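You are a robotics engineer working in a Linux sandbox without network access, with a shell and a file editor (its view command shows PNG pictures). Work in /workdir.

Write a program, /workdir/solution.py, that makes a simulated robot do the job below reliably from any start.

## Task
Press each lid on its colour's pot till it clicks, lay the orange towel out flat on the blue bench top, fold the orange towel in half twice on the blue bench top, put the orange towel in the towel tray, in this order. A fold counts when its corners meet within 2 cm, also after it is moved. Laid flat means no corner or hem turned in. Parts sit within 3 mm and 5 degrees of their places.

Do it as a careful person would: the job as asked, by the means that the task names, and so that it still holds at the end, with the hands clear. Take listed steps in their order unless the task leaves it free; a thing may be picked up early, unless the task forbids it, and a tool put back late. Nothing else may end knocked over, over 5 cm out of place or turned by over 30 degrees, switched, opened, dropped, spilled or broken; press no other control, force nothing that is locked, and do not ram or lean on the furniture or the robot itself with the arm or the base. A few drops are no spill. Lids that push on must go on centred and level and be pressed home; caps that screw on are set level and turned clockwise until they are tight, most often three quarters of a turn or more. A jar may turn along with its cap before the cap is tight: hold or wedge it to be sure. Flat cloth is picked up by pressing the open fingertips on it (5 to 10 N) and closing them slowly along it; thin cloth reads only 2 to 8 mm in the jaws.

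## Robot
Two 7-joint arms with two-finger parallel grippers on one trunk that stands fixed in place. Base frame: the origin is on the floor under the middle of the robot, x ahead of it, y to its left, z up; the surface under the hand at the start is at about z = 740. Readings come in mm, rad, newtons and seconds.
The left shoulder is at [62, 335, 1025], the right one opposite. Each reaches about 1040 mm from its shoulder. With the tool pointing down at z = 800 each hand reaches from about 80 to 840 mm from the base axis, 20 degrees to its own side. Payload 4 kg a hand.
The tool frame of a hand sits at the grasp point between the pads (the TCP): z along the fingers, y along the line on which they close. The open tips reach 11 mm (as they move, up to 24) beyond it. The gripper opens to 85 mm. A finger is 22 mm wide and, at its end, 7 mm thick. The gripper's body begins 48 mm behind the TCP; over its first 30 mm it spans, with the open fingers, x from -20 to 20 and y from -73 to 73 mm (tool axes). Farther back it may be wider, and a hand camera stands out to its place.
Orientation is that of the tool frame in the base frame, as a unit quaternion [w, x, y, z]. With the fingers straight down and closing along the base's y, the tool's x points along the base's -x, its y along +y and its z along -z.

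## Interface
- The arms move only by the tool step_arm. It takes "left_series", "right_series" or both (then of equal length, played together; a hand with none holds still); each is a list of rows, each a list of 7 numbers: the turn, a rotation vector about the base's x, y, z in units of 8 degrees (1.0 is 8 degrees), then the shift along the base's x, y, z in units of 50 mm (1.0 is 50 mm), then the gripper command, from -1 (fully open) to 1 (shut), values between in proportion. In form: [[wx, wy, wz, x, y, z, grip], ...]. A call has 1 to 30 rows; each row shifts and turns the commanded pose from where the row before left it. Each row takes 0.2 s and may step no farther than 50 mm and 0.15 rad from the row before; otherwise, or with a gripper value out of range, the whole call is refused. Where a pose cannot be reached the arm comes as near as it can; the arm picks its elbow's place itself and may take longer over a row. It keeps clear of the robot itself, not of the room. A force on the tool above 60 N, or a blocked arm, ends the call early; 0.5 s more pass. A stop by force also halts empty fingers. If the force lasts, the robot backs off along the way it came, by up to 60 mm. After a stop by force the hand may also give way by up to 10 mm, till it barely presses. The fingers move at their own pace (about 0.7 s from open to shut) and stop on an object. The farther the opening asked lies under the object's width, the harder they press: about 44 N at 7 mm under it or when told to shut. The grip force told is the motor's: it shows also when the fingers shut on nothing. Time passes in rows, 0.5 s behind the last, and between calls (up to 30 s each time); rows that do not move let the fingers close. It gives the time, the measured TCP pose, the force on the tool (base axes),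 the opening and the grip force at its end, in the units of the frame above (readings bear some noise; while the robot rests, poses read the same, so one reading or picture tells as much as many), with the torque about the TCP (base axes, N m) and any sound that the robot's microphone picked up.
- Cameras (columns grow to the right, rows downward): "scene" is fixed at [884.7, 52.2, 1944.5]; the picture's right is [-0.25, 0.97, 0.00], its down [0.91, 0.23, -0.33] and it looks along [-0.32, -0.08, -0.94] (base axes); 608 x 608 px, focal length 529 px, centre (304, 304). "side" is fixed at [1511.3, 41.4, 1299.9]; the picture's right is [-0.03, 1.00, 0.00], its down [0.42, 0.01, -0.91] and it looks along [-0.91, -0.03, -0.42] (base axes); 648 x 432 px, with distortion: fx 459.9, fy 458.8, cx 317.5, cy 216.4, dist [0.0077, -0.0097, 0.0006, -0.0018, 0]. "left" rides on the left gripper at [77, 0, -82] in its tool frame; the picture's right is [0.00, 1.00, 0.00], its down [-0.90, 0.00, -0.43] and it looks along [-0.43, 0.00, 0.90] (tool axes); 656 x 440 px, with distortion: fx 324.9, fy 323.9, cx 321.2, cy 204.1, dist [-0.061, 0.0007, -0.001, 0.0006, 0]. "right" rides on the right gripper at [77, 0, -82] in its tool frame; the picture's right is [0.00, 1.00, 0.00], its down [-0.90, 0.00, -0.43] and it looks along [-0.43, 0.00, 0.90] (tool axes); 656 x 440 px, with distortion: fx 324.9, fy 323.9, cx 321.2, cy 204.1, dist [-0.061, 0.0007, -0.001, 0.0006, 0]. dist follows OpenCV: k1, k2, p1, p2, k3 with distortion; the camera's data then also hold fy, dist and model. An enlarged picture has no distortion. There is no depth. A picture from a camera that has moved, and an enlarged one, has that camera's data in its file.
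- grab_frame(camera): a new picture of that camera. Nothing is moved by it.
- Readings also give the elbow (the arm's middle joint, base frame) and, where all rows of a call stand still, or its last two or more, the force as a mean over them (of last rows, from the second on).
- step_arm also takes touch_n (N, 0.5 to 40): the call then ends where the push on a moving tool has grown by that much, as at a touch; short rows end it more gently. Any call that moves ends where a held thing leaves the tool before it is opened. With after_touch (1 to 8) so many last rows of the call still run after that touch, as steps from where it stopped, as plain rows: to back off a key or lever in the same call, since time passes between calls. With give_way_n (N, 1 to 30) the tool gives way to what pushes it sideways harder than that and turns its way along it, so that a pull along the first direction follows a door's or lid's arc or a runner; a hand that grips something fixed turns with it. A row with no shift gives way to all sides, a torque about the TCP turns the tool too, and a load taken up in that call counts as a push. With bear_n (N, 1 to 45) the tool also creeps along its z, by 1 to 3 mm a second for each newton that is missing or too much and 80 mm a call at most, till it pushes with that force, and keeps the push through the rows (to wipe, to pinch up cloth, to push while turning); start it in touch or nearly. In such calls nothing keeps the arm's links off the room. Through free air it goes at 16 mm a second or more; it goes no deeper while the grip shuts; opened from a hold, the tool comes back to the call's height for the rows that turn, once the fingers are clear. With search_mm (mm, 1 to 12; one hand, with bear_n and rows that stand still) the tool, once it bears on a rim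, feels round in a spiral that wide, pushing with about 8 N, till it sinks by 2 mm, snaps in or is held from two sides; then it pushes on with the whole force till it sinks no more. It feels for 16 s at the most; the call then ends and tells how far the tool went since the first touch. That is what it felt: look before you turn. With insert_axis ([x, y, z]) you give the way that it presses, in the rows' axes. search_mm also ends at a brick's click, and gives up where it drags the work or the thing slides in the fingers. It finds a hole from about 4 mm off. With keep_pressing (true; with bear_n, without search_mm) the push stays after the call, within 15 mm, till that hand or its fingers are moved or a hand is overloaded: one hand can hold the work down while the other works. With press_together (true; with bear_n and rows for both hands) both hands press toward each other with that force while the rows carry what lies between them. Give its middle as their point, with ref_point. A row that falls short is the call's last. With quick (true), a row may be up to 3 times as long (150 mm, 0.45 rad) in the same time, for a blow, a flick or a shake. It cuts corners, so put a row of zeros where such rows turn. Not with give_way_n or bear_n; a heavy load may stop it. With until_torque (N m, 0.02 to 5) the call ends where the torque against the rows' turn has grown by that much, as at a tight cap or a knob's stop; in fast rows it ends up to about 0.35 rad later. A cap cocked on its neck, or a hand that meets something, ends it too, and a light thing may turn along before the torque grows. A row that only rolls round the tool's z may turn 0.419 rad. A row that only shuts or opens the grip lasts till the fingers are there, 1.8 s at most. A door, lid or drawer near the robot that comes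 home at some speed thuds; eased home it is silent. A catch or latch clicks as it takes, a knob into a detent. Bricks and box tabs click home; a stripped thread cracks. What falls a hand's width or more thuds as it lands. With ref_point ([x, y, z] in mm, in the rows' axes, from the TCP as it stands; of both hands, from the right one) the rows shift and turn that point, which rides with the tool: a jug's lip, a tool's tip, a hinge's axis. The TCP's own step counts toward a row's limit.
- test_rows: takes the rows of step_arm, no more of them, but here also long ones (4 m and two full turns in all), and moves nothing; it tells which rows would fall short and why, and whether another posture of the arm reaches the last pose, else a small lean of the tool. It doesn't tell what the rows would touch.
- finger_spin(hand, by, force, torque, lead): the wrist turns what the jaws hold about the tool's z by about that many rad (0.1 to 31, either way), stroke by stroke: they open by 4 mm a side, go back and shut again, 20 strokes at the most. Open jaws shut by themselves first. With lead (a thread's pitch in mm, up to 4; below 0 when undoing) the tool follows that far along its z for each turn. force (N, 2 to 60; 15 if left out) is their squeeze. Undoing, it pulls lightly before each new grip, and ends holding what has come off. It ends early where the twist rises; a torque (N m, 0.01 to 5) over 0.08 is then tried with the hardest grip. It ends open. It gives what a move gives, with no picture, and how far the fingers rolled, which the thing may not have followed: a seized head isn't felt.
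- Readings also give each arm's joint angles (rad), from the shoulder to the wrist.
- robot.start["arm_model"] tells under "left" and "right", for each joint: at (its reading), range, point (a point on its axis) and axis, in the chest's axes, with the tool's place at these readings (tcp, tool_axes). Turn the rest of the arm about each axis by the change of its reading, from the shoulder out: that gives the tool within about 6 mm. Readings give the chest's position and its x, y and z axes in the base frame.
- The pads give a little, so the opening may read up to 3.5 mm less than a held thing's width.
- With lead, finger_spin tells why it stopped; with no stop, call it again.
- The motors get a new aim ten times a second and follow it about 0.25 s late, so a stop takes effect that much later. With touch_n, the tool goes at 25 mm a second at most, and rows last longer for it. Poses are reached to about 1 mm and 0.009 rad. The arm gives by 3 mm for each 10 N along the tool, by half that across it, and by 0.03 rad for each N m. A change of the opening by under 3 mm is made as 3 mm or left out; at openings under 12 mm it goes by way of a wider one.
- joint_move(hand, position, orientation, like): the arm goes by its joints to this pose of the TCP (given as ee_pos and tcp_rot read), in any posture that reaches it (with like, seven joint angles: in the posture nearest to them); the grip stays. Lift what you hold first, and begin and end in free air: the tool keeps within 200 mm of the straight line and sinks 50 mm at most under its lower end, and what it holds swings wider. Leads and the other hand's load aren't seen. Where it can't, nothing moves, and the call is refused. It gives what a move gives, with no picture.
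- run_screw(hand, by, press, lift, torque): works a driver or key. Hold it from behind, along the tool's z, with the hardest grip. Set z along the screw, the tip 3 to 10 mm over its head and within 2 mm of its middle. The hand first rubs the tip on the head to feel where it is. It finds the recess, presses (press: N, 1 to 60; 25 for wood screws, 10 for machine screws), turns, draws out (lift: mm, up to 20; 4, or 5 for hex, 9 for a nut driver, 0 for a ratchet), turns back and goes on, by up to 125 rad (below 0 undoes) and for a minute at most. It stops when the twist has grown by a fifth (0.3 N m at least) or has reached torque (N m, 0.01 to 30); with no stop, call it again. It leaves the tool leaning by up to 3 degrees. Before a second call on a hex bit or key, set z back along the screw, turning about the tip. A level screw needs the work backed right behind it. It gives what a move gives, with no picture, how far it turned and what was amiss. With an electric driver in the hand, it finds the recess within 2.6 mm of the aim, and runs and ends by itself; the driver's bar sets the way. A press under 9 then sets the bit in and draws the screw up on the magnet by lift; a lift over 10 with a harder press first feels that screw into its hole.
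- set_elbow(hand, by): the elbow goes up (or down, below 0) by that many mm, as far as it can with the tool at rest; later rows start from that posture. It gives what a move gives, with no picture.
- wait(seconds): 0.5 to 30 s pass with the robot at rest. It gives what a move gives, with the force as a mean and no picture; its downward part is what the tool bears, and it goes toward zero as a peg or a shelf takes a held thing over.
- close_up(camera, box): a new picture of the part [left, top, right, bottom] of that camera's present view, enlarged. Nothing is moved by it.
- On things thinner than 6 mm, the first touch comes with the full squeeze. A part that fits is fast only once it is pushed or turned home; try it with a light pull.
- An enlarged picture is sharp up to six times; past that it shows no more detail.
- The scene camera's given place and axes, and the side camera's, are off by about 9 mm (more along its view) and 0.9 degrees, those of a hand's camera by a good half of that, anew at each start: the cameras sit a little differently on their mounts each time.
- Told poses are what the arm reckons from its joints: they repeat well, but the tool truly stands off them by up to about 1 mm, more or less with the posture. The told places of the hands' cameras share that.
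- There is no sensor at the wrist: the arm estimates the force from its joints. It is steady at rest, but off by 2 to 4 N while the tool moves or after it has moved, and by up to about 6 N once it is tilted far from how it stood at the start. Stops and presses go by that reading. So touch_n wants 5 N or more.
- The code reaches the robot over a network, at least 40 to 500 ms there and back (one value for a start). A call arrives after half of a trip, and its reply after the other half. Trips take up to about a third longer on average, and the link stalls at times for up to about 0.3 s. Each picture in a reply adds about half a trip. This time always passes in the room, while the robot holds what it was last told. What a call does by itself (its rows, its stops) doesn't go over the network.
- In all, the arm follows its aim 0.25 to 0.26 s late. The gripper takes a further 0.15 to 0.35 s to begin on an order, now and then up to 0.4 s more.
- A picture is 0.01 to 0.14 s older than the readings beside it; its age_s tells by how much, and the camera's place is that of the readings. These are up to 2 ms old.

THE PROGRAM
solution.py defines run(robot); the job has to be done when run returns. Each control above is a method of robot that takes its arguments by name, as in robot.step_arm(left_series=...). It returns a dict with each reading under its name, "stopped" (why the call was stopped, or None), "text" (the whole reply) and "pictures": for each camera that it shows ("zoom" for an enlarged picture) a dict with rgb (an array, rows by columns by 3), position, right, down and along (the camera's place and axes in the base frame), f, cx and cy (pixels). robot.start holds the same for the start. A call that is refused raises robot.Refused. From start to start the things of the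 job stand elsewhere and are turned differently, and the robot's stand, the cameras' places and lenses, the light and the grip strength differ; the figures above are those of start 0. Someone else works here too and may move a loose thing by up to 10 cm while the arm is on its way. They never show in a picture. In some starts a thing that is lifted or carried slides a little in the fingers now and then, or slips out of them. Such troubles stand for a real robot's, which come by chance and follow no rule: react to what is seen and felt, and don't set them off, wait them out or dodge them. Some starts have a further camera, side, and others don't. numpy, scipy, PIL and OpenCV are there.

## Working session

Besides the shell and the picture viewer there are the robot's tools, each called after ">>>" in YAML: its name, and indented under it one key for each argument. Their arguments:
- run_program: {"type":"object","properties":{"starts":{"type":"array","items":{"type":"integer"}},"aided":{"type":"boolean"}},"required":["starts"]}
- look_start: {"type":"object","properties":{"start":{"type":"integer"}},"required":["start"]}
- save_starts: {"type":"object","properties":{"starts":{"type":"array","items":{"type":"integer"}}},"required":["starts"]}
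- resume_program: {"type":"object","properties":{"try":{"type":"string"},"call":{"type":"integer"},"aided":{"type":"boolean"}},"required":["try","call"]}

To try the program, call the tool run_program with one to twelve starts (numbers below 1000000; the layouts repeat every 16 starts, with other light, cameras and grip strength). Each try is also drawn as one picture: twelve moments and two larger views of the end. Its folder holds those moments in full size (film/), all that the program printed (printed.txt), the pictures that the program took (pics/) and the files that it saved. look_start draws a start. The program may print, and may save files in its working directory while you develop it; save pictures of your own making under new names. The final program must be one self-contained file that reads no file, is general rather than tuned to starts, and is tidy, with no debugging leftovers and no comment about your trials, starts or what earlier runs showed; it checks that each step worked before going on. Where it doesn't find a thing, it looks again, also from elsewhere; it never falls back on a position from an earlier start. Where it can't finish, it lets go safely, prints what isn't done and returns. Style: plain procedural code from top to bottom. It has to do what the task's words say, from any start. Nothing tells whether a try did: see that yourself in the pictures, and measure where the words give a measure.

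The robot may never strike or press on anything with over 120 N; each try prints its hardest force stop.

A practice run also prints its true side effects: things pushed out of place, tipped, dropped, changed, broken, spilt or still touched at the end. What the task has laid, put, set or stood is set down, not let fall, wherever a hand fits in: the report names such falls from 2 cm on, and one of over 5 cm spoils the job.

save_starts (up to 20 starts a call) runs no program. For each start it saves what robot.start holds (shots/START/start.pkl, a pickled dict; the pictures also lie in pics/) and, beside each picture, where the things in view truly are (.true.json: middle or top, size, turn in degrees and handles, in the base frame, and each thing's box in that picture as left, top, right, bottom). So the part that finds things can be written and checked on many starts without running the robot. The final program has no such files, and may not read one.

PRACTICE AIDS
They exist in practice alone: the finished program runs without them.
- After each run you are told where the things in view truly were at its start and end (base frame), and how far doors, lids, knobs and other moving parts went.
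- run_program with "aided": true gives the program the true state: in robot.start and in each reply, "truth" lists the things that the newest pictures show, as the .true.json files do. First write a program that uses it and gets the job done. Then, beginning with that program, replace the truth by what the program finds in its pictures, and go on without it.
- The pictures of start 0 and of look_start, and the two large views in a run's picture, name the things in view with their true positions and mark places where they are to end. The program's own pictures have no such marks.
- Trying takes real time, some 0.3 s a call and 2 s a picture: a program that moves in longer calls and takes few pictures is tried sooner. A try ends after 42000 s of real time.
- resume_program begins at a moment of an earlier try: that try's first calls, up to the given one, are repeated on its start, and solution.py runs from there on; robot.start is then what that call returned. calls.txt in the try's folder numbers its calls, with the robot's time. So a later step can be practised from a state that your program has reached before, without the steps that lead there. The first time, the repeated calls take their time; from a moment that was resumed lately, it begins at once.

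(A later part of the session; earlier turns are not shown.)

View /workdir/v/a.png

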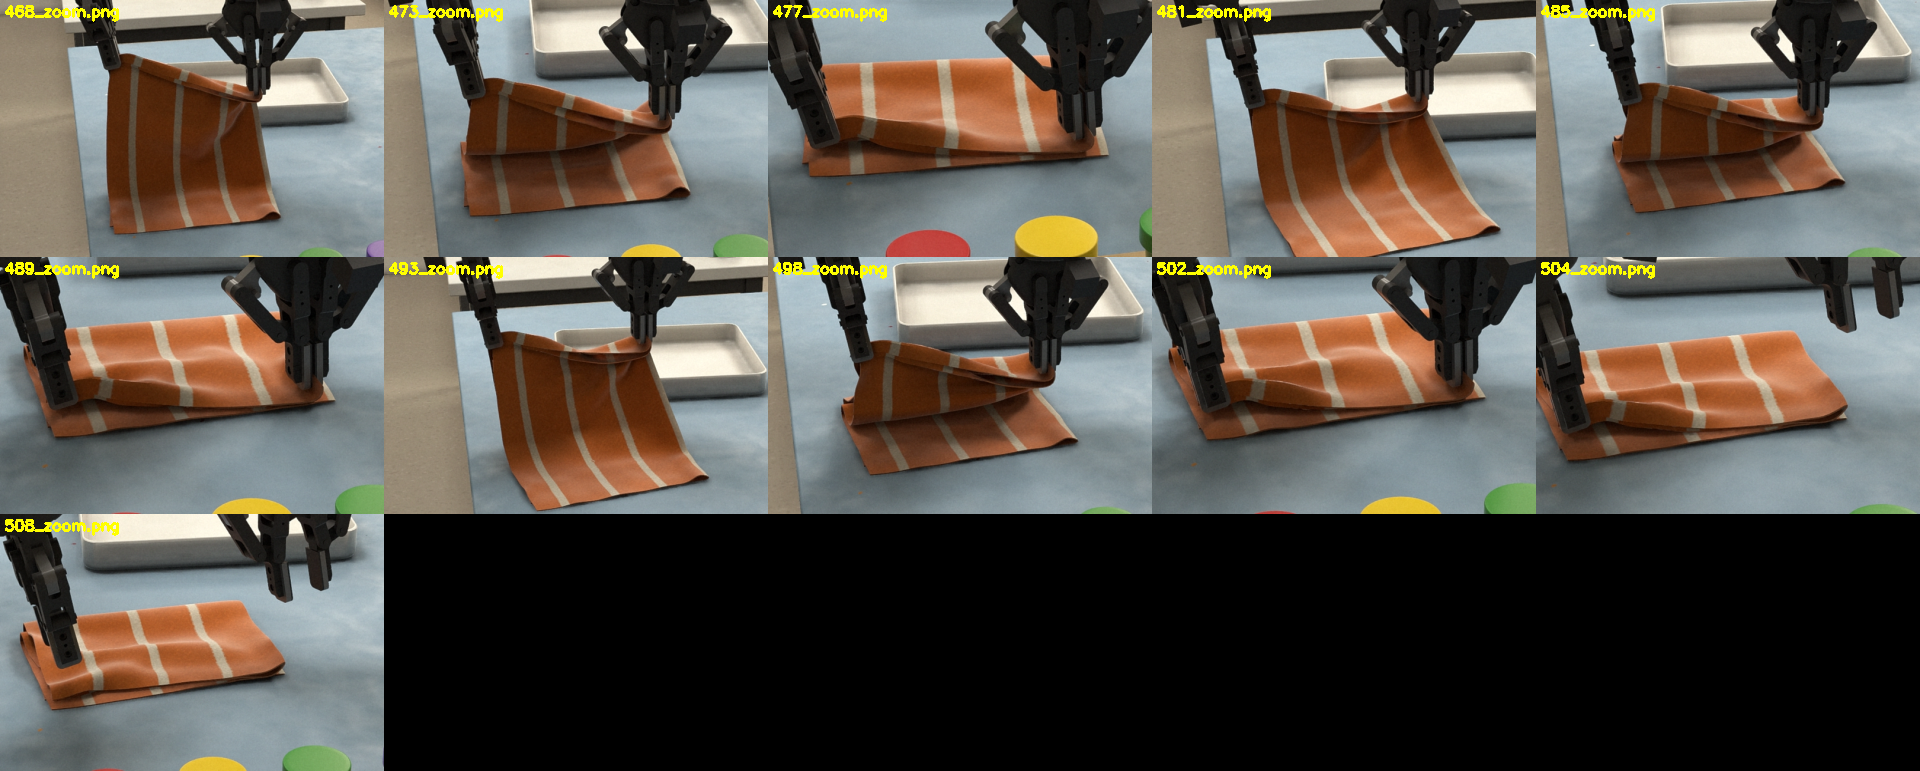

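```bash
cd /workdir && cat src/10_motion.py src/50_handling.py
```

```text
"""Caps the four paint pots, then spreads the towel, folds it twice and lays it in the tray.

Lengths are in mm and angles in degrees, in the base frame. A pose of a hand is an array of seven:
the place of its TCP (3), the lean of its fingers toward x and y (2), its yaw and its opening.
"""
import cv2
import numpy as np
from scipy.optimize import least_squares
from scipy.spatial.transform import Rotation

HANDS = ("left", "right")
SIDE = {"left": 1, "right": -1}
OTHER = {"left": "right", "right": "left"}
SHOULDER = {"left": np.array([62.0, 335.0, 1025.0]), "right": np.array([62.0, -335.0, 1025.0])}
UPPER_ARM, FOREARM, HAND_LENGTH = 421.0, 314.0, 310.0
FINGERS_DOWN = np.diag([-1.0, 1.0, -1.0])
CAMERA_PLACE = np.array([77.0, 0.0, -82.0])
SIGHT_LINE = np.array([-0.391, 0.0, 0.921])   # through a hand camera's picture, a little above its middle
UP = np.array([0.0, 0.0, 1.0])
BENCH = 740.0
OPEN, FINGER_WIDTH = 85.0, 22.0

state = {}   # the robot, its latest reply, and what has been found out about the room
aim = {}     # the pose that each hand was last brought to
mount = {}   # how each hand camera sits off its told place: a shift and a turn in tool axes


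class Trouble(Exception):
    """The job cannot go on."""


# ---------------------------------------------------------------- geometry

def length(vector):
    return float(np.linalg.norm(vector))


def unit(vector):
    return np.asarray(vector, float) / max(length(vector), 1e-9)


def heading(angle):
    return np.array([np.cos(np.radians(angle)), np.sin(np.radians(angle))])


def left_of(direction):
    return np.array([-direction[1], direction[0]])


def angle_of(vector):
    return float(np.degrees(np.arctan2(vector[1], vector[0])))


def wrap(angle, period=360):
    return (angle + period / 2) % period - period / 2


def bearing(hand, place):
    """The direction from the hand's shoulder to a place."""
    return angle_of(np.asarray(place)[:2] - SHOULDER[hand][:2])


def pose(place, z, yaw, opening, lean=(0, 0)):
    return np.array([place[0], place[1], z, lean[0], lean[1], yaw, opening], float)


def shifted(old, shift=(0, 0, 0), opening=None):
    new = old.copy()
    new[:len(shift)] += shift
    if opening is not None:
        new[6] = opening
    return new


def tool_axes(at):
    lean = Rotation.from_rotvec([at[4], -at[3], 0], degrees=True)
    return (lean * Rotation.from_euler("z", at[5], degrees=True)).as_matrix() @ FINGERS_DOWN


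def tip_reach(opening):
    """How far the fingertips stand beyond the TCP."""
    return np.sqrt(57.15 ** 2 - (opening / 2 - 6) ** 2) - 32.85


def within_reach(hand, at):
    """Whether the arm gets there with its elbow up, neither stretched out nor too bent at the wrist."""
    fingers = tool_axes(at)[:, 2]
    wrist = at[:3] - HAND_LENGTH * fingers - SHOULDER[hand]
    far = length(wrist)
    if not 260 < far < 712:
        return False
    bend = np.arccos((FOREARM ** 2 + far ** 2 - UPPER_ARM ** 2) / (2 * FOREARM * far))
    rise = np.arctan2(wrist[2], length(wrist[:2])) - bend
    forearm = np.append(unit(wrist[:2]) * np.cos(rise), np.sin(rise))
    return forearm @ fingers > np.cos(np.radians(103))


def leant_out(hand, at):
    """The pose with its fingers leant away from the shoulder, or toward it, as far as reaching it takes."""
    outward = heading(bearing(hand, at))
    for lean in sorted(range(-30, 80, 2), key=abs):
        new = shifted(at, [0, 0, 0, *(lean * outward)])
        if within_reach(hand, new):
            return new
    return at


# ---------------------------------------------------------------- motion

def reading(hand, name):
    return np.array(state["reply"][hand + "_" + name], float)


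def measured_axes(hand):
    return Rotation.from_quat(np.roll(reading(hand, "tcp_rot"), -1)).as_matrix()


def adopt_measured_pose(hand):
    axes = measured_axes(hand)
    lean = unit(axes[:2, 2]) * np.degrees(np.arccos(np.clip(-axes[2, 2], -1, 1)))
    upright = Rotation.from_rotvec([-lean[1], lean[0], 0], degrees=True).as_matrix() @ axes
    yaw = aim[hand][5] + wrap(angle_of(-upright[:, 0]) - aim[hand][5])
    aim[hand] = np.array([*reading(hand, "ee_pos"), *lean, yaw, aim[hand][6]])


def row_between(old, new):
    turn = Rotation.from_matrix(tool_axes(new) @ tool_axes(old).T).as_rotvec(degrees=True)
    grip = np.clip(1 - 2 * new[6] / OPEN, -1, 1)
    return [round(float(value), 6) for value in (*(turn / 8), *((new[:3] - old[:3]) / 50), grip)]


def move(*legs, step=45.0, **options):
    """Moves through the legs and tells whether the end was reached.

    A leg is a dict of poses by hand. It may also set its own "step" a row, or its least number of "rows".
    """
    hands = [hand for hand in HANDS if any(hand in leg for leg in legs)]
    track = [{hand: aim[hand] for hand in hands}]
    for leg in legs:
        start = track[-1]
        change = {hand: leg.get(hand, start[hand]) - start[hand] for hand in hands}
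        rows = max(max(length(way[:3]) / leg.get("step", step), (length(way[3:5]) + abs(way[5])) / 8)
                   for way in change.values())
        rows = max(leg.get("rows", 1), int(np.ceil(rows - 1e-6)))
        for row in range(1, rows + 1):
            track.append({hand: shifted(start[hand], way[:6] * row / rows, start[hand][6] + way[6])
                          for hand, way in change.items()})
    state["told"] = ""
    for first in range(0, len(track) - 1, 30):
        part = track[first:first + 31]
        series = {hand + "_series": [row_between(old[hand], new[hand]) for old, new in zip(part, part[1:])]
                  for hand in hands}
        state["reply"] = state["robot"].step_arm(**series, **options)
        state["told"] += state["reply"]["text"]
        aim.update(part[-1])
        cut_short = bool(state["reply"]["stopped"]) or "out of reach" in state["reply"]["text"]
        if cut_short:
            break
    for hand in hands:
        adopt_measured_pose(hand)
    return not cut_short


def set_opening(hands, opening):
    move({hand: shifted(aim[hand], opening=opening) for hand in hands})


def swing_to(hand, at):
    """Goes to a pose in free air by the joints, which also brings the elbow up."""
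    posture = [-np.radians(bearing(hand, at)), 0.45, 0.0, 1.5, 0.0, 1.2, 0.0]
    orientation = np.roll(Rotation.from_matrix(tool_axes(at)).as_quat(), 1)
    try:
        state["reply"] = state["robot"].joint_move(
            hand=hand, position=at[:3].tolist(), orientation=orientation.tolist(), like=posture)
    except state["robot"].Refused:
        return False
    aim[hand] = shifted(at, opening=aim[hand][6])
    adopt_measured_pose(hand)
    return length(aim[hand][:3] - at[:3]) < 10


def raise_elbow(hand):
    try:
        state["reply"] = state["robot"].set_elbow(hand=hand, by=200)
    except state["robot"].Refused:
        pass


def travel(hand, to, height=870.0):
    """Takes an empty hand to a pose, crossing the bench at a safe height; tells whether it got there."""
    def raised(at):
        return leant_out(hand, shifted(at, [0, 0, max(0.0, height - at[2])]))

    def cross():
        return move(*[{hand: raised(at)} for at in (aim[hand], to) if at[2] < height - 1], {hand: to})

    if cross():
        return True
    for arm in HANDS:
        raise_elbow(arm)
    if cross():
        return True
    move({hand: shifted(aim[hand], [0, 0, max(0.0, 930 - aim[hand][2])])})
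    above = raised(shifted(to, [0, 0, max(0.0, 930 - to[2])]))
    return swing_to(hand, above) and move({hand: to})


def rest_pose(hand):
    place = SHOULDER[hand][:2] + [330, SIDE[hand] * 220]
    return pose(place, 1000, bearing(hand, place) + 180, OPEN)


def park(hand):
    if length(aim[hand][:3] - rest_pose(hand)[:3]) > 30:
        travel(hand, rest_pose(hand))


def take_over(robot):
    """Starts both arms off from their resting places with the elbows up."""
    state.clear()
    state.update(robot=robot, reply=robot.start, told="", twist={})
    for hand in HANDS:
        aim[hand] = pose((0, 0), 0, 180, OPEN)
        mount[hand] = np.zeros(6)
        adopt_measured_pose(hand)
    for hand in HANDS:
        if not swing_to(hand, rest_pose(hand)):
            park(hand)


# ---------------------------------------------------------------- handling the towel
#
# A grip is a place, the direction along which the fingers close there, and the direction in which the cloth is to
# lead off toward the other hand. Cloth buckles best along its weave, so the fingers close along an edge if one shows.

PINCH_OPENING = 40.0
NIP_OPENING = 24.0   # takes up only the top one of several layers
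EASING = 14.0        # how far a new pinch is lifted before its thickness is read
FIRM_GRIP = 17.0     # newtons
HEM_INSET, SIDE_INSET = 28.0, 18.0   # how far in from the hem and from the side a corner is pinched


class Lost(Exception):
    """The towel is not held, or does not lie, as it should."""


def thickness(hand):
    return float(reading(hand, "gripper_width"))


def has_cloth(hand):
    return aim[hand][6] == 0 and thickness(hand) >= 0.8


def fingertips(hand):
    return aim[hand][:3] + tool_axes(aim[hand])[:, 2] * tip_reach(aim[hand][6])


def tips_pose(place, height, yaw, opening, lean):
    """The pose that has its fingertips over a place, their lowest edge that high above the bench."""
    at = pose(place, BENCH + height + 11 * np.sin(np.radians(length(lean))), yaw, opening, lean)
    return shifted(at, -tool_axes(at)[:, 2] * tip_reach(opening))


def level_pose(hand, place, height, yaw, opening, lean=(0, 0)):
    """A pose with both fingertips equally high, as near that yaw and lean as the reach allows."""
    outward = bearing(hand, place)
    askew = wrap(yaw - outward, 180)
    for swivel in range(0, 91, 10):
        eased = np.sign(askew) * min(swivel, abs(askew))
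        way = heading(outward + askew - eased)
        for tilt in sorted(range(-24, 25 + swivel // 3, 2), key=lambda tilt: abs(tilt - way @ lean)):
            at = tips_pose(place, height, yaw - eased, opening, tilt * way)
            if within_reach(hand, at) and within_reach(hand, shifted(at, [0, 0, 45])):
                return at
    raise Lost


def holding(hand, place, height, lead, lean=(0, 0)):
    """The pose that holds the pinched cloth over a place, leading off from the fingers along `lead`."""
    outward = bearing(hand, place)
    yaw = outward + 180 + np.clip(wrap(angle_of(lead) - state["twist"][hand] - outward - 180), -140, 140)
    for tilt in sorted(range(-30, 82, 2), key=abs):
        at = tips_pose(place, height, yaw, 0, lean + tilt * heading(outward))
        if within_reach(hand, at):
            break
    return at


def kept_apart(places, pose_for):
    """Poses over a place for each hand, leant apart as far as wrists and cameras need; a far hand leans least."""
    for lean in range(0, 32, 2):
        toward = {hand: unit(places.get(OTHER[hand], place) - place) for hand, place in places.items()}
        poses = {hand: pose_for(hand, lean * min(1, 1 + way[0]) * way) for hand, way in toward.items()}
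        wrists = [at[:3] - HAND_LENGTH * tool_axes(at)[:, 2] for at in poses.values()]
        cameras = [at[:3] + tool_axes(at) @ CAMERA_PLACE for at in poses.values()]
        if len(poses) == 1 or (length(wrists[0] - wrists[1]) > 240 and length(cameras[0] - cameras[1]) > 110):
            break
    return poses


def both_holding(middle, height, span, line=90.0):
    """Both hands either side of a place, `line` pointing from the right one to the left one."""
    places = {hand: middle + SIDE[hand] * heading(line) * span / 2 for hand in HANDS}
    return kept_apart(places, lambda hand, lean: holding(hand, places[hand], height, -SIDE[hand] * heading(line), lean))


def pinch_yaw(hand, place, closing, lead):
    """Of the two yaws that close the fingers along a direction, the one that leaves the wrist room to turn."""
    wanted = angle_of(lead) + 180 + 45 * SIDE[hand]
    middle = bearing(hand, place) + 180
    turn = wrap(wanted + wrap(angle_of(closing) + 90 - wanted, 180) - middle)
    return middle + (turn if abs(turn) <= 118 else wrap(turn + 180))


def pressing_poses(grips, opening):
    """The poses that put the fingertips on the bench at these grips."""
    def pressing(hand, lean):
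        return level_pose(hand, grips[hand][0], -2, pinch_yaw(hand, *grips[hand]), opening, lean)

    return kept_apart({hand: grip[0] for hand, grip in grips.items()}, pressing)


def hover(poses):
    if not all(travel(hand, shifted(at, [0, 0, 45]), height=at[2] + 90) for hand, at in poses.items()):
        raise Lost


def touch_down(poses, pile):
    """Brings the hovering fingertips down on cloth that is at most `pile` high."""
    move({hand: shifted(at, [0, 0, pile + 6]) for hand, at in poses.items()}, step=20)
    move(poses, step=5, touch_n=6)


def finger_rows(hands, opening, pace, drift=None):
    """Legs that open or shut the fingers by `pace` a row, their tips level; each hand shifts by its drift meanwhile."""
    before = max(aim[hand][6] for hand in hands)
    legs = []
    for part in np.linspace(0, 1, round(abs(opening - before) / pace) + 1)[1:]:
        width = before + part * (opening - before)
        sink = tip_reach(before) - tip_reach(width)
        # Rows that also shift a little do not wait for the fingers, which then move evenly.
        legs.append({hand: shifted(aim[hand], sink * tool_axes(aim[hand])[:, 2]
                                   + part * (drift or {}).get(hand, np.array([0.5, 0, 0])), width) for hand in hands})
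    return legs


def work_fingers(hands, opening, force, drift=None):
    """Opens or shuts the fingers slowly while they press on the cloth."""
    move({"rows": 2}, *finger_rows(hands, opening, 5, drift), bear_n=force)


def tighten(hands):
    """Jaws that have come to rest on cloth without squeezing it do so once they are slackened and shut again."""
    for _ in range(3):
        slack = [hand for hand in hands if thickness(hand) > 1 and reading(hand, "grasp_force") < FIRM_GRIP]
        if slack:
            note('slack', [(hand, thickness(hand), float(reading(hand, 'grasp_force'))) for hand in slack])  #dev
            move(*[{"rows": rows, **{hand: shifted(aim[hand], [0, 0, rise], part * (thickness(hand) + 3)) for hand in slack}}
                   for rise, part, rows in ((-8, 0, 2), (-9, 1, 2), (-8, 0, 4), (0, 0, 2))])


def ease_up(grips):
    """Lifts new holds a little: the fingers only shut fully, and show what they have, once they are off the bench."""
    halfway, lifted = ({hand: shifted(aim[hand], [0, 0, part * EASING]) for hand in grips} for part in (0.5, 1))
    move(halfway, {"rows": 1}, lifted, {"rows": 1}, step=EASING / 4)
    tighten(grips)
    for hand, (place, closing, lead) in grips.items():
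        state["twist"][hand] = angle_of(lead) - aim[hand][5]
        note('pinched', hand, np.round(place), 'w', thickness(hand), 'g', reading(hand, 'grasp_force'), 'lean', round(length(aim[hand][3:5])), 'twist', round(wrap(state['twist'][hand])))  #dev


def ease_down(hands):
    move({hand: shifted(aim[hand], [0, 0, -EASING]) for hand in hands}, step=EASING / 4)


def withdraw(hands):
    move({hand: shifted(aim[hand], -50 * tool_axes(aim[hand])[:, 2]) for hand in hands}, step=17)


def let_go(hands, opening=50.0):
    set_opening(hands, opening)
    withdraw(hands)


def undo_pinch(hands, opening):
    """Presses the pinched cloth on the bench again, and spreads it with the opening fingers."""
    ease_down(hands)
    work_fingers(hands, opening, 6)
    withdraw(hands)


def pinch(grips, pile, plan=None, opening=PINCH_OPENING):
    """Presses the open fingertips on the cloth and closes them along it; tells whether each hand holds a fold.

    With a plan, it first makes sure that the towel has not been moved.
    """
    poses = pressing_poses(grips, opening)
    hover(poses)
    if plan and not all(undisturbed(plan, plan_of(snap(hand), BENCH + 4)) for hand in grips):
        return False
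    touch_down(poses, pile)
    work_fingers(poses, 0, 9)
    ease_up(grips)
    if all(thickness(hand) > 1 for hand in poses):
        return True
    undo_pinch(poses, opening)
    return False


def smooth_out(strokes, pile):
    """Sets two fingertips down at a place and spreads them: one holds the cloth, the other wipes it outward."""
    grips = {hand: (place + 6 * outward, outward, -outward) for hand, (place, outward) in strokes.items()}
    poses = pressing_poses(grips, 12)
    closing = {hand: heading(at[5] + 90) for hand, at in poses.items()}
    outward = {hand: way * np.sign(way @ strokes[hand][1]) for hand, way in closing.items()}
    hover(poses)
    touch_down({hand: shifted(at, [0, 0, 0, *(2 * outward[hand])]) for hand, at in poses.items()}, pile)
    work_fingers(strokes, 70, 7, {hand: np.append(29 * way, 0) for hand, way in outward.items()})
    withdraw(strokes)
    report('smoothed')  #dev


def fingers_fit(place, closing):
    reach = PINCH_OPENING / 2 + 14
    return all(room_at(point) > 3 for point in patch(place, closing, (-reach, 0, reach), left_of(closing), (-13, 13)))


def corner_grip(corner, deep=False):
    """A grip at a point of the outline where the fingers have room, or None."""
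    tip, hem, side, inward = (corner[part] for part in ("tip", "hem", "side", "inward"))
    grips = [(tip + depth * inward, heading(angle_of(inward) + turn), inward)
             for depth in (32, 44, 56) for turn in (0, 30, -30, 60, -60)]
    if corner["woven"] and deep:
        grips.insert(0, (tip + 60 * inward, side, inward))
    elif corner["woven"]:
        grips[:0] = [(tip + (SIDE_INSET + more) * hem + (HEM_INSET + further) * side, side, hem)
                     for more, further in ((0, 0), (12, 0), (0, 12))]
    return next((grip for grip in grips if fingers_fit(*grip[:2])), None)


def take_corner(hand, corner, deep=False, first_opening=PINCH_OPENING):
    """Looks closely at a point of the outline and pinches it up; gives it as seen then, or None."""
    expected = corner["tip"]
    for opening in (first_opening, PINCH_OPENING):
        grip = corner_grip(corner, deep)
        if grip is None:
            return None
        turn = wrap(pinch_yaw(hand, *grip) - bearing(hand, grip[0]) - 180)
        plan = plan_of(look(hand, corner["tip"] + 10 * corner["inward"], BENCH, 250, np.clip(turn, -90, 90)))
        close = [seen for seen in corners_of(plan) if length(seen["tip"] - expected) < 45]
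        note('examine', hand, np.round(corner['tip']), [(np.round(c['tip']), c['flaws']) for c in close])  #dev
        if close and close[0]["flaw"] < max(1, corner["flaw"]):
            corner = close[0]
        elif close:
            corner = dict(corner, tip=nearest([seen["tip"] for seen in close], expected, 45))
        grip = corner_grip(corner, deep)
        if grip is None or not share(plan, "cloth", grip[0]):
            return None
        if pinch({hand: grip}, 14.0 if corner["flaw"] < 1 else 30.0, opening=opening):
            return corner
    return None


def carry(*legs, step=40.0):
    """Moves hands that hold the towel, and makes sure that they still do."""
    arrived = move(*legs, step=step)
    if not arrived or not all(has_cloth(hand) for hand in HANDS if any(hand in leg for leg in legs)):
        raise Lost


def held_line():
    """Middle, span and direction of the line from the right hand's fingertips to the left one's."""
    left, right = fingertips("left")[:2], fingertips("right")[:2]
    return (left + right) / 2, length(left - right), angle_of(left - right)


def hoist(to, height, span, line):
    """Lifts the towel with both hands till it hangs free, then takes it over a place."""
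    middle, _, start = held_line()
    turn = wrap(line - start)
    carry({hand: leant_out(hand, shifted(aim[hand], [0, 0, 20])) for hand in HANDS}, step=10)
    carry(*[both_holding(middle + part ** 2 * (to - middle), 20 + min(1, 1.6 * part) * (height - 20), span,
                         start + part * turn) for part in np.linspace(0, 1, 9)[1:]], step=32)


def tauten(middle, height, most):
    """Draws the hands apart till the cloth between them pulls; gives a span that keeps it nearly taut."""
    taut = not move(both_holding(middle, height, most), step=2.5, touch_n=8)
    span = held_line()[1] - 7 * taut
    note('taut', taut, round(span), reading('left', 'ft_force'), reading('right', 'ft_force'))  #dev
    return span


def laying_path(end, direction, hanging, last_height=5.0):
    """Places and heights for a hold that lets hanging cloth touch down trailing, and lays it out up to `end`."""
    stations = [(1.25 * hanging + 70, hanging + 7), (hanging + 10, hanging - 18), (hanging - 40, hanging - 38),
                (40, 28), (0, last_height)]
    return [(end - way * direction, height) for way, height in stations]


def put_down():
    """Lowers whatever the hands still hold onto the free strip of bench and lets go of it."""
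    holders = [hand for hand in HANDS if has_cloth(hand)]
    if len(holders) == 2:
        move(both_holding(strip_place(330), 330, min(held_line()[1], 240)))
    for hand in HANDS:
        if hand not in holders[:1] and length(aim[hand][:3] - rest_pose(hand)[:3]) > 30:
            let_go([hand])
            park(hand)
    for hand in holders[:1]:
        lead = (0, -SIDE[hand])
        move({hand: leant_out(hand, shifted(aim[hand], [0, 0, max(0.0, 930 - aim[hand][2])]))},
             {hand: holding(hand, strip_place(400), 420, lead)}, {hand: holding(hand, strip_place(130), 20, lead), "step": 30})
        let_go([hand])
```

```bash
cd /workdir && cat src/40_towelsight.py src/60_spread.py src/90_run.py
```

```text
# ---------------------------------------------------------------- seeing the towel

TOWEL_LENGTH, TOWEL_WIDTH = 426.0, 294.0


def plan_of(view, z=BENCH + 2):
    """Where a view shows orange, where cloth (stripes included) and where bare ground, and the towel's outline."""
    rgb = redrawn(view, z)
    hsv = cv2.cvtColor(rgb, cv2.COLOR_RGB2HSV)
    orange = tinted(hsv, 19, 10, 0.45)
    if orange.any():
        hue, saturation, brightness = np.median(hsv[orange], axis=0)
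        orange = tinted(hsv, hue, 7, max(0.45, 0.68 * saturation)) & (hsv[..., 2] > 0.33 * brightness)
    orange = cv2.morphologyEx(orange.astype(np.uint8), cv2.MORPH_OPEN, disc_kernel(2))
    cloth = cv2.morphologyEx(orange, cv2.MORPH_CLOSE, disc_kernel(9))
    cloth = cv2.morphologyEx(cloth, cv2.MORPH_OPEN, disc_kernel(3))
    return {"orange": orange, "cloth": cloth, "bare": (cloth == 0) & (hsv[..., 2] > 0.25),
            "rgb": rgb,  #dev
            "outline": largest_outline(cloth, 2500)}


def share(plan, layer, places):
    """The part of some places at which a layer of the plan is set."""
    rows, columns = np.round(np.reshape(places, (-1, 2)) - PLAN_ORIGIN).astype(int).T
    return plan[layer][rows.clip(0, PLAN_SHAPE[0] - 1), columns.clip(0, PLAN_SHAPE[1] - 1)].mean()


def patch(origin, first, first_steps, second, second_steps):
    return [origin + a * first + b * second for a in first_steps for b in second_steps]


def evenly_spaced(outline):
    closed = np.vstack([outline, outline[:1]])
    closed[1:-1] = (closed[:-2] + closed[1:-1] + closed[2:]) / 3
    run = np.append(0, np.cumsum(np.linalg.norm(np.diff(closed, axis=0), axis=1)))
    return np.column_stack([np.interp(np.arange(0, run[-1]), run, closed[:, axis]) for axis in (0, 1)])


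def fit_line(points):
    """A point on the line, its direction from the first point to the last, and the scatter about it."""
    middle = points.mean(0)
    along, across = np.linalg.svd(points - middle, full_matrices=False)[2]
    return middle, along * np.sign(along @ (points[-1] - points[0])), np.std(points @ across)


def crossing(start, first, end, second):
    """Where the line from `start` along `first` meets that from `end` along `second`."""
    return start + first * np.linalg.solve(np.column_stack([first, -second]), end - start)[0]


def stripe_mismatch(plan, start, hem, side):
    """Near 0 where the cloth is plain along that hem and then shows one stripe running with it."""
    profile = np.array([share(plan, "orange", patch(start, hem, range(7, 45, 2), side, [way])) for way in range(60)])
    stripe = 24 + np.argmin(profile[24:48])
    return profile[stripe] + 1 - profile[5:stripe - 10].mean()


def corners_of(plan):
    """The points that stick out of the towel's outline, those most like a corner of its own first.

    Each has its tip, the directions of its hem and side, and a flaw: under 1 for a corner that is square,
    has straight edges, lies clear on the bench and shows the first stripe along its hem.
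    """
    if len(plan["outline"]) == 0:
        return []
    points = evenly_spaced(plan["outline"])
    before, after = np.roll(points, 28, 0), np.roll(points, -28, 0)
    bulge = np.linalg.norm(points - (before + after) / 2, axis=1)
    corners = []
    for index in np.argsort(-bulge):
        if bulge[index] < 9:
            break
        nearby = np.take(bulge, range(index - 20, index + 21), mode="wrap")
        if bulge[index] < nearby.max() or not share(plan, "cloth", (before[index] + after[index]) / 2):
            continue
        (start, first, wobble), (end, second, waver) = (
            fit_line(np.take(points, index + way * np.arange(7, 52), 0, mode="wrap")) for way in (1, -1))
        skew = abs(np.degrees(np.arccos(np.clip(first @ second, -1, 1))) - 90)
        tip = points[index]
        if skew < 40:
            tip = crossing(start, first, end, second)
        mismatch, hem, side = min(((stripe_mismatch(plan, tip, hem, side), hem, side)
                                   for hem, side in ((first, second), (second, first))), key=lambda fit: fit[0])
        around = patch(tip, hem, range(0, 41, 8), side, [-8]) + patch(tip, side, range(0, 41, 8), hem, [-8])
        flaws = [skew / 20, max(wobble, waver) / 2.2, length(tip - points[index]) / 9, mismatch / 0.5,
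                 (1 - share(plan, "bare", around)) / 0.4, 1.5 * (tip[0] < state["near"] + 6)]
        corners.append({"tip": tip if length(tip - points[index]) < 9 else points[index], "hem": hem, "side": side,
                        "inward": unit(hem + side), "flaw": max(flaws), "woven": max(flaws) < 1.3})
        corners[-1]['flaws'] = np.round(flaws, 2)  #dev
    return sorted(corners, key=lambda corner: corner["flaw"])


def hem_end(plan, corner):
    """Follows a hem from its corner along the outline; gives its other end, or None if too little of it is bare."""
    points = evenly_spaced(plan["outline"])
    start = np.argmin(np.linalg.norm(points - corner["tip"], axis=1))
    track = max((np.take(points, start + way * np.arange(350), 0, mode="wrap") for way in (1, -1)),
                key=lambda track: (track[40] - track[0]) @ corner["hem"])
    for end in range(60, 330):
        back = unit(track[end - 55] - track[end])
        if unit(track[end] - track[end + 12]) @ back < np.cos(np.radians(40)):
            break
    sense = np.sign(left_of(corner["hem"]) @ corner["side"])
    stretches = [(track[way], unit(track[way + 50] - track[way])) for way in range(20, end - 80, 20)]
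    striped = [stripe_mismatch(plan, place, hem, sense * left_of(hem)) < 0.5 for place, hem in stretches]
    tip, side = track[end + 4], -sense * left_of(back)
    if not 215 < length(tip - corner["tip"]) < TOWEL_WIDTH + 14 or np.mean(striped) < 0.8:
        return None
    return {"tip": tip, "hem": back, "side": side, "inward": unit(back + side), "flaw": 2.0, "woven": True}


def bare_hems(plan):
    """The hems that lie open to the hands, the best first, each as its clean corner and its other end."""
    corners = corners_of(plan)
    hems = []
    for corner in corners:
        end = hem_end(plan, corner) if corner["flaw"] < 1.2 else None
        if end:
            match = [other for other in corners if length(other["tip"] - end["tip"]) < 16 and other["flaw"] < 1]
            hems.append((corner, match[0] if match and match[0]["hem"] @ end["hem"] > 0.8 else end))
    return sorted(hems, key=lambda hem: 20 * (hem[0]["flaw"] + hem[1]["flaw"]) - length(hem[0]["tip"] - hem[1]["tip"]))


def shape_of(plan):
    """The four-sided figure that the towel's edges make.

    It has a centre, a long axis, sizes and corners; `gaps` tells how far the cloth stays short of each corner,
    `ends` how much the lengths of facing edges differ, and `stray` how crooked the worst edge is.
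    """
    points = evenly_spaced(plan["outline"])
    centre, along, sizes = box_round(points)
    edges = []
    for outward, half in zip((along, left_of(along), -along, -left_of(along)), np.tile(sizes / 2, 2)):
        ahead, aside = (points - centre) @ outward, (points - centre) @ left_of(outward)
        abreast = np.abs(aside) < 0.7 * (sizes.sum() / 2 - half)
        on_edge = abreast & (ahead > min(half / 2, ahead[abreast].max() - 10))
        edges.append(fit_line(points[on_edge][np.argsort(aside[on_edge])]))
    corners = np.array([crossing(*edge[:2], *following[:2]) for edge, following in zip(edges, edges[1:] + edges[:1])])
    lengths = np.linalg.norm(corners - np.roll(corners, -1, 0), axis=1).reshape(2, 2)
    shape = {"centre": corners.mean(0), "along": unit(corners[0] - corners[1] + corners[3] - corners[2]),
             "sizes": lengths.mean(0), "ends": np.ptp(lengths, axis=0), "corners": corners,
             "gaps": np.linalg.norm(points - corners[:, None], axis=2).min(1), "stray": max(edge[2] for edge in edges)}
    note('shape', np.round(shape['centre']), round(angle_of(shape['along'])), *[np.round(shape[k], 1) for k in ('sizes', 'ends', 'gaps', 'stray')])  #dev
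    return shape


def on_stripe(plan, place, across):
    """The place moved along `across` onto the middle of the stripe beside it."""
    ways = np.arange(-20, 21)
    pale = [1.001 - share(plan, "orange", patch(place, across, [way], left_of(across), range(-10, 11, 2)))
            for way in ways]
    return place + across * np.average(ways, weights=pale)


def edge_near(plan, place, inward, reach):
    """The place moved along `inward`, by `reach` at most, onto the edge of the cloth; as it is where none shows."""
    covered = [share(plan, "cloth", patch(place, inward, [way], left_of(inward), range(-8, 9, 2))) > 0.5
               for way in range(-reach, reach)]
    return place + inward * (np.argmax(covered) - reach if np.argmax(covered) else 0)


def undisturbed(plan, close_plan):
    """Whether a closer look shows the towel where the plan has it."""
    roomy = {"cloth": cv2.dilate(plan["cloth"], disc_kernel(12))}
    note('undisturbed', len(close_plan['outline']) and round(share(roomy, 'cloth', close_plan['outline']), 3))  #dev
    return len(close_plan["outline"]) > 0 and share(roomy, "cloth", close_plan["outline"]) > 0.9


def overview(distance=520.0, expected=None):
    """A plan of the whole towel, wherever it lies."""
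    spots = [strip_place(*spot) for spot in ((230, 0), (230, 200), (230, -200), (430, 0), (230, 400), (230, -400))]
    for spot in spots if expected is None else [expected] + spots:
        for _ in range(3):
            plan = plan_of(look_down("left" if spot[1] > -120 else "right", spot, distance))
            if len(plan["outline"]) == 0:
                break
            seen = (plan["outline"].min(0) + plan["outline"].max(0)) / 2
            if abs(seen[1] - spot[1]) < 35 and abs(seen[0] - spot[0]) < 120:
                break
            spot = seen
        if len(plan["outline"]):
            report('overview')  #dev
            return plan
    raise Trouble("the towel was not found")


# ---------------------------------------------------------------- laying it out flat

HEM_SPAN = TOWEL_WIDTH - 2 * SIDE_INSET   # between two holds on the corners of a hem
HEM_DROP = TOWEL_LENGTH - HEM_INSET - 8   # how far the towel hangs down from them
CLEAN = 0.8                               # the most flaw that a corner may have to be trusted as one of the towel's own


def hand_for(corner):
    """The hand that, holding this corner, has the hem hanging on the robot's side of its fingers."""
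    return "left" if left_of(corner["hem"]) @ corner["side"] > 0 else "right"


def can_pinch(hand, corner):
    try:
        pressing_poses({hand: corner_grip(corner)}, PINCH_OPENING)
    except Lost:
        return False
    return True


def take_hold(plan, stacked, skip):
    """Pinches the towel at its best corner after `skip` of them; gives the hand, and whether that corner is clean.

    Once it has been folded, its own corners are those on the near right.
    """
    corners = [corner for corner in corners_of(plan) if corner_grip(corner)]
    if stacked:
        corners.sort(key=lambda corner: corner["tip"].sum())
    for corner in (corners[skip:] + corners[:skip])[:4]:
        fitting = hand_for(corner) if corner["woven"] else "left" if corner["inward"][1] < 0 else "right"
        hand = fitting if can_pinch(fitting, corner) else OTHER[fitting]
        park(OTHER[hand])
        taken = take_corner(hand, corner, first_opening=PINCH_OPENING if corner["woven"] and not stacked else NIP_OPENING)
        if taken:
            return hand, taken["flaw"] < CLEAN and hand_for(taken) == hand
    raise Lost


def trail_out(hand):
    """Hangs the towel from a hand and trails it out on the bench; gives the corners at its end, the best first."""
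    side = SIDE[hand]
    rise = leant_out(hand, shifted(aim[hand], [0, 0, max(0.0, 930 - aim[hand][2])]))
    carry({hand: rise}, {hand: holding(hand, strip_place(210, -side * 140), 530, (0, -side))}, {"rows": 3})
    carry({hand: holding(hand, strip_place(210, side * 120), 270, (0, -side))},
          {hand: holding(hand, strip_place(210, side * 225), 150, (0, -side))}, step=30)
    expected = strip_place(210, -side * 60)
    plan = plan_of(look(OTHER[hand], expected, BENCH, 400, side * 90 - bearing(OTHER[hand], expected)))
    trailing = [corner for corner in corners_of(plan)
                if length(corner["tip"] - fingertips(hand)[:2]) > 215 and side * corner["inward"][1] > -0.2]
    note('trailing', [(np.round(c['tip']), c['flaws']) for c in trailing])  #dev
    return sorted(trailing, key=lambda corner: 40 * np.clip(corner["flaw"], 1, 2) + side * corner["tip"][1])


def leave_lying(hand):
    """Lowers a hold to the bench and lets go, without disturbing the rest of the towel."""
    park(OTHER[hand])
    place = np.clip(fingertips(hand)[:2], strip_place(0, -160), strip_place(600, 160))
    move({hand: holding(hand, place, 15, (0, -SIDE[hand]))}, step=30)
    let_go([hand])


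def lay_as_triangle(keeper):
    """Lays the towel down from two opposite ends and lets go of one; the corners between point to the robot."""
    free, side = OTHER[keeper], SIDE[keeper]
    span = np.clip(held_line()[1] - 10, 240, 320)
    carry(both_holding(strip_place(200), 280, span), both_holding(strip_place(150), 390, span))
    span = tauten(strip_place(150), 390, 390)
    carry(both_holding(strip_place(20), 330, span), {"rows": 2}, step=25)
    side_view()  #dev
    aside = next((side * way for way in range(-20, 90, 10)
                  if room_at(strip_place(360, side * (way - span / 2))) > 60), side * 90)
    carry(both_holding(strip_place(125), 215, span), both_holding(strip_place(320, aside), 72, span),
          both_holding(strip_place(360, aside), 68, span), step=26)
    carry({free: holding(free, strip_place(360, aside - side * (span / 2 - 15)), 20, (0, side))}, step=20)
    let_go([free])
    raise_elbow(keeper)


def take_other_end_of_hem(keeper):
    """Looks for the corner whose hem runs to the hand that holds the triangle, and pinches it with the other."""
    free, held = OTHER[keeper], fingertips(keeper)[:2]
    corners = corners_of(plan_of(look(free, held - [200, SIDE[keeper] * 150], BENCH, 380)))
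    note('peaks', keeper, np.round(held), [(np.round(c['tip']), round(float(c['flaw']), 1), round(c['hem'] @ unit(held - c['tip']), 2), round(length(held - c['tip']))) for c in corners])  #dev
    for corner in corners:
        to_keeper = held - corner["tip"]
        if corner["woven"] and corner["hem"] @ unit(to_keeper) > 0.88 and 155 < length(to_keeper) < TOWEL_WIDTH + 5:
            return take_corner(free, corner) is not None
    return False


def take_hem_by_triangle(plan, stacked, skip):
    """Tries to get hold of both ends of a hem of the crumpled towel; where it cannot, it leaves cleaner corners bare."""
    keeper, trusted = take_hold(plan, stacked, skip)
    trailing = trail_out(keeper)
    if not trailing:
        put_down()
        return False
    trusted = trusted and thickness(keeper) < 3.5
    note('keeper', keeper, trusted, thickness(keeper), [round(float(c['flaw']), 1) for c in trailing])  #dev
    if trusted or all(corner["flaw"] >= CLEAN for corner in trailing):
        if any(take_corner(OTHER[keeper], corner, deep=trusted) for corner in trailing[:2]):
            lay_as_triangle(keeper)
            if take_other_end_of_hem(keeper):
                return True
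    leave_lying(keeper)
    return False


def take_bare_hem(ends):
    """Pinches both ends of a hem at once; tells whether it has them."""
    left, right = sorted(ends, key=lambda end: -end["tip"][1] - 0.15 * SIDE[hand_for(end)] * TOWEL_WIDTH / 2)
    return pinch({"left": corner_grip(left), "right": corner_grip(right)}, 24)


def lay_from_hem():
    """Lays the towel down toward the robot, till the held hem is past the bench's edge and can fall open there.

    A towel that trails bunched up would slide off, so that one is left well in on the bench.
    """
    span = np.clip(held_line()[1], 200, HEM_SPAN - 8)
    hoist(strip_place(300), HEM_DROP + 45, span, 90)
    span = tauten(strip_place(300), HEM_DROP + 45, HEM_SPAN)
    path = laying_path(strip_place(-24), heading(180), HEM_DROP)
    carry(both_holding(path[0][0], HEM_DROP + 30, span), both_holding(*path[0], span), {"rows": 2}, step=25)
    side_view()  #dev
    carry(*[both_holding(*station, span) for station in path[1:-1]], step=24)
    inner_strip = patch(strip_place(120), heading(0), range(0, 290, 10), heading(90), range(-200, 201, 10))
    covered = share(plan_of(view_from("scene")), "cloth", inner_strip)
    note('covered', round(covered, 2))  #dev
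    depth, height = (max(-50, 212 - state["near"]), 12) if covered > 0.47 else (130, 28)
    carry(both_holding(strip_place(depth), height, span), step=24)
    report('laid')  #dev
    let_go(HANDS)


def hangs_over_edge(outline):
    """Whether the towel lies open across the bench's near edge."""
    at_edge = outline[outline[:, 0] < state["near"] + 22]
    far_end = outline[outline[:, 0] > outline[:, 0].max() - 70]
    return len(at_edge) > 0 and np.ptp(at_edge[:, 1]) > 200 and np.ptp(far_end[:, 1]) > 250


def front():
    """How far in from the near edge the hands can work on a hem."""
    return max(28, 315 - state["near"])


def draw_in(plan):
    """Presses the shut fingertips on the towel's far end and slides it till all of it is on the bench."""
    shape = shape_of(plan)
    far = shape["corners"][np.argsort(shape["corners"][:, 0])[2:]]
    across = unit(far[0] - far[1]) * np.sign(far[0][1] - far[1][1])
    start, goal = far.mean(0) + 75 * left_of(across), strip_place(front() + TOWEL_LENGTH - 75)

    def pressing(part):
        way = unit(across + part * (heading(90) - across))
        return {hand: level_pose(hand, start + part * (goal - start) + SIDE[hand] * 122 * way, -2, 180, 0) for hand in HANDS}

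    hover(pressing(0))
    touch_down(pressing(0), 12)
    move({"rows": 2}, *[{hand: shifted(at, [0, 0, 2]) for hand, at in pressing(part).items()}
                        for part in np.linspace(0.1, 1, 10)], step=16, bear_n=7)
    withdraw(HANDS)


def lies_flat(shape):
    """Whether the towel shows its full size, straight edges and all four corners."""
    full_size = np.all(shape["sizes"] > [TOWEL_LENGTH - 6, TOWEL_WIDTH - 15])
    return full_size and shape["ends"].max() < 15 and shape["gaps"].max() < 9 and shape["stray"] < 3.2


def nearly_flat(shape):
    return np.all(shape["sizes"] > [TOWEL_LENGTH - 70, TOWEL_WIDTH - 14]) and shape["stray"] < 4.2


def smooth_corners(shape):
    """Wipes out the corners that are curled or turned in, and the near hem if that is folded back."""
    along, folded_back = shape["along"], TOWEL_LENGTH - shape["sizes"][0]
    for end in (-1, 1):
        strokes = {}
        for corner, gap in zip(shape["corners"], shape["gaps"]):
            side = np.sign((corner - shape["centre"]) @ left_of(along))
            hand, outward = "left" if side > 0 else "right", unit(end * along + side * left_of(along))
            if end * (corner - shape["centre"]) @ along < 0:
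                continue
            if end < 0 and folded_back > 12:
                strokes[hand] = (corner + (folded_back + 26) * along - side * 30 * left_of(along), -along)
            elif gap > 6:
                strokes[hand] = (corner - max(70, 2 * gap + 26) * outward, outward)
        note('strokes', end, list(strokes))  #dev
        if strokes:
            for hand in set(HANDS) - set(strokes):
                park(hand)
            smooth_out(strokes, 14)


def spread_towel(stacked):
    """Lays the towel out flat, choosing each move by how it lies; gives its plan.

    `stacked` tells that it may still be folded, so that what looks like a corner is several of them.
    """
    draws = wipes = hem_grasps = losses = 0
    while True:
        plan = overview()
        shape = shape_of(plan)
        if lies_flat(shape):
            return plan
        stacked = stacked and not nearly_flat(shape)
        hems = [hem for hem in bare_hems(plan) if all(corner_grip(end) for end in hem)]
        try:
            if hangs_over_edge(plan["outline"]) and draws < 2 and not stacked:
                note('ACTION draw')  #dev
                draws += 1
                draw_in(plan)
            elif nearly_flat(shape) and wipes < 1:
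                note('ACTION smooth')  #dev
                wipes += 1
                smooth_corners(shape)
            elif state["reply"]["time"] > state["deadline"]:
                raise Trouble("the towel could not be laid out flat in time")
            else:
                note('ACTION', hem_grasps, [[(np.round(c['tip']), round(float(c['flaw']), 1)) for c in hem] for hem in hems])  #dev
                if hems and hem_grasps < 3 and not stacked:
                    hem_grasps += 1
                    held = take_bare_hem(hems[-1 if nearly_flat(shape) else 0])
                else:
                    hem_grasps = 0
                    held = take_hem_by_triangle(plan, stacked, losses % 3)
                stacked, losses = False, 0
                if held:
                    lay_from_hem()
                    draws = wipes = 0
        except Lost:
            note('LOST', __import__('traceback').format_exc().split('File')[-2:])  #dev
            losses += 1
            put_down()


def run(robot):
    robot = Trace(robot); globals()['note'] = robot.note  #dev
    take_over(robot)
    steps = [(cap_pots, "pressing all lids on"), (see_to_towel, "spreading and folding the towel and putting it in the tray")]
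    try:
        while steps:
            steps[0][0]()
            del steps[0]
        print("The lids are on, and the towel lies folded in the tray.")
    except Trouble as trouble:
        print(f"Stopped, as {trouble}. Not done:", "; ".join(words for _, words in steps))
    for hand in HANDS:
        park(hand)


def side_view():  #dev
    if 'side' in state["robot"].start["pictures"]: state["robot"].grab_frame(camera="side")  #dev
def report(tag):  #dev
    for t in state['reply'].get('truth', []):  #dev
        if t['name'] == 'orange towel':  #dev
            o = np.array(t['own_corners']); d = lambda i, j: round(length(o[i] - o[j]))  #dev
            note('REPORT', tag, 'hems', d(0, 1), d(3, 2), 'sides', d(0, 3), d(1, 2), 'diag', d(0, 2), d(1, 3), 'top', t['top_z'], 'open', t['lies_open'], np.round(o - [0, 0, 740]).astype(int).tolist())  #dev
```

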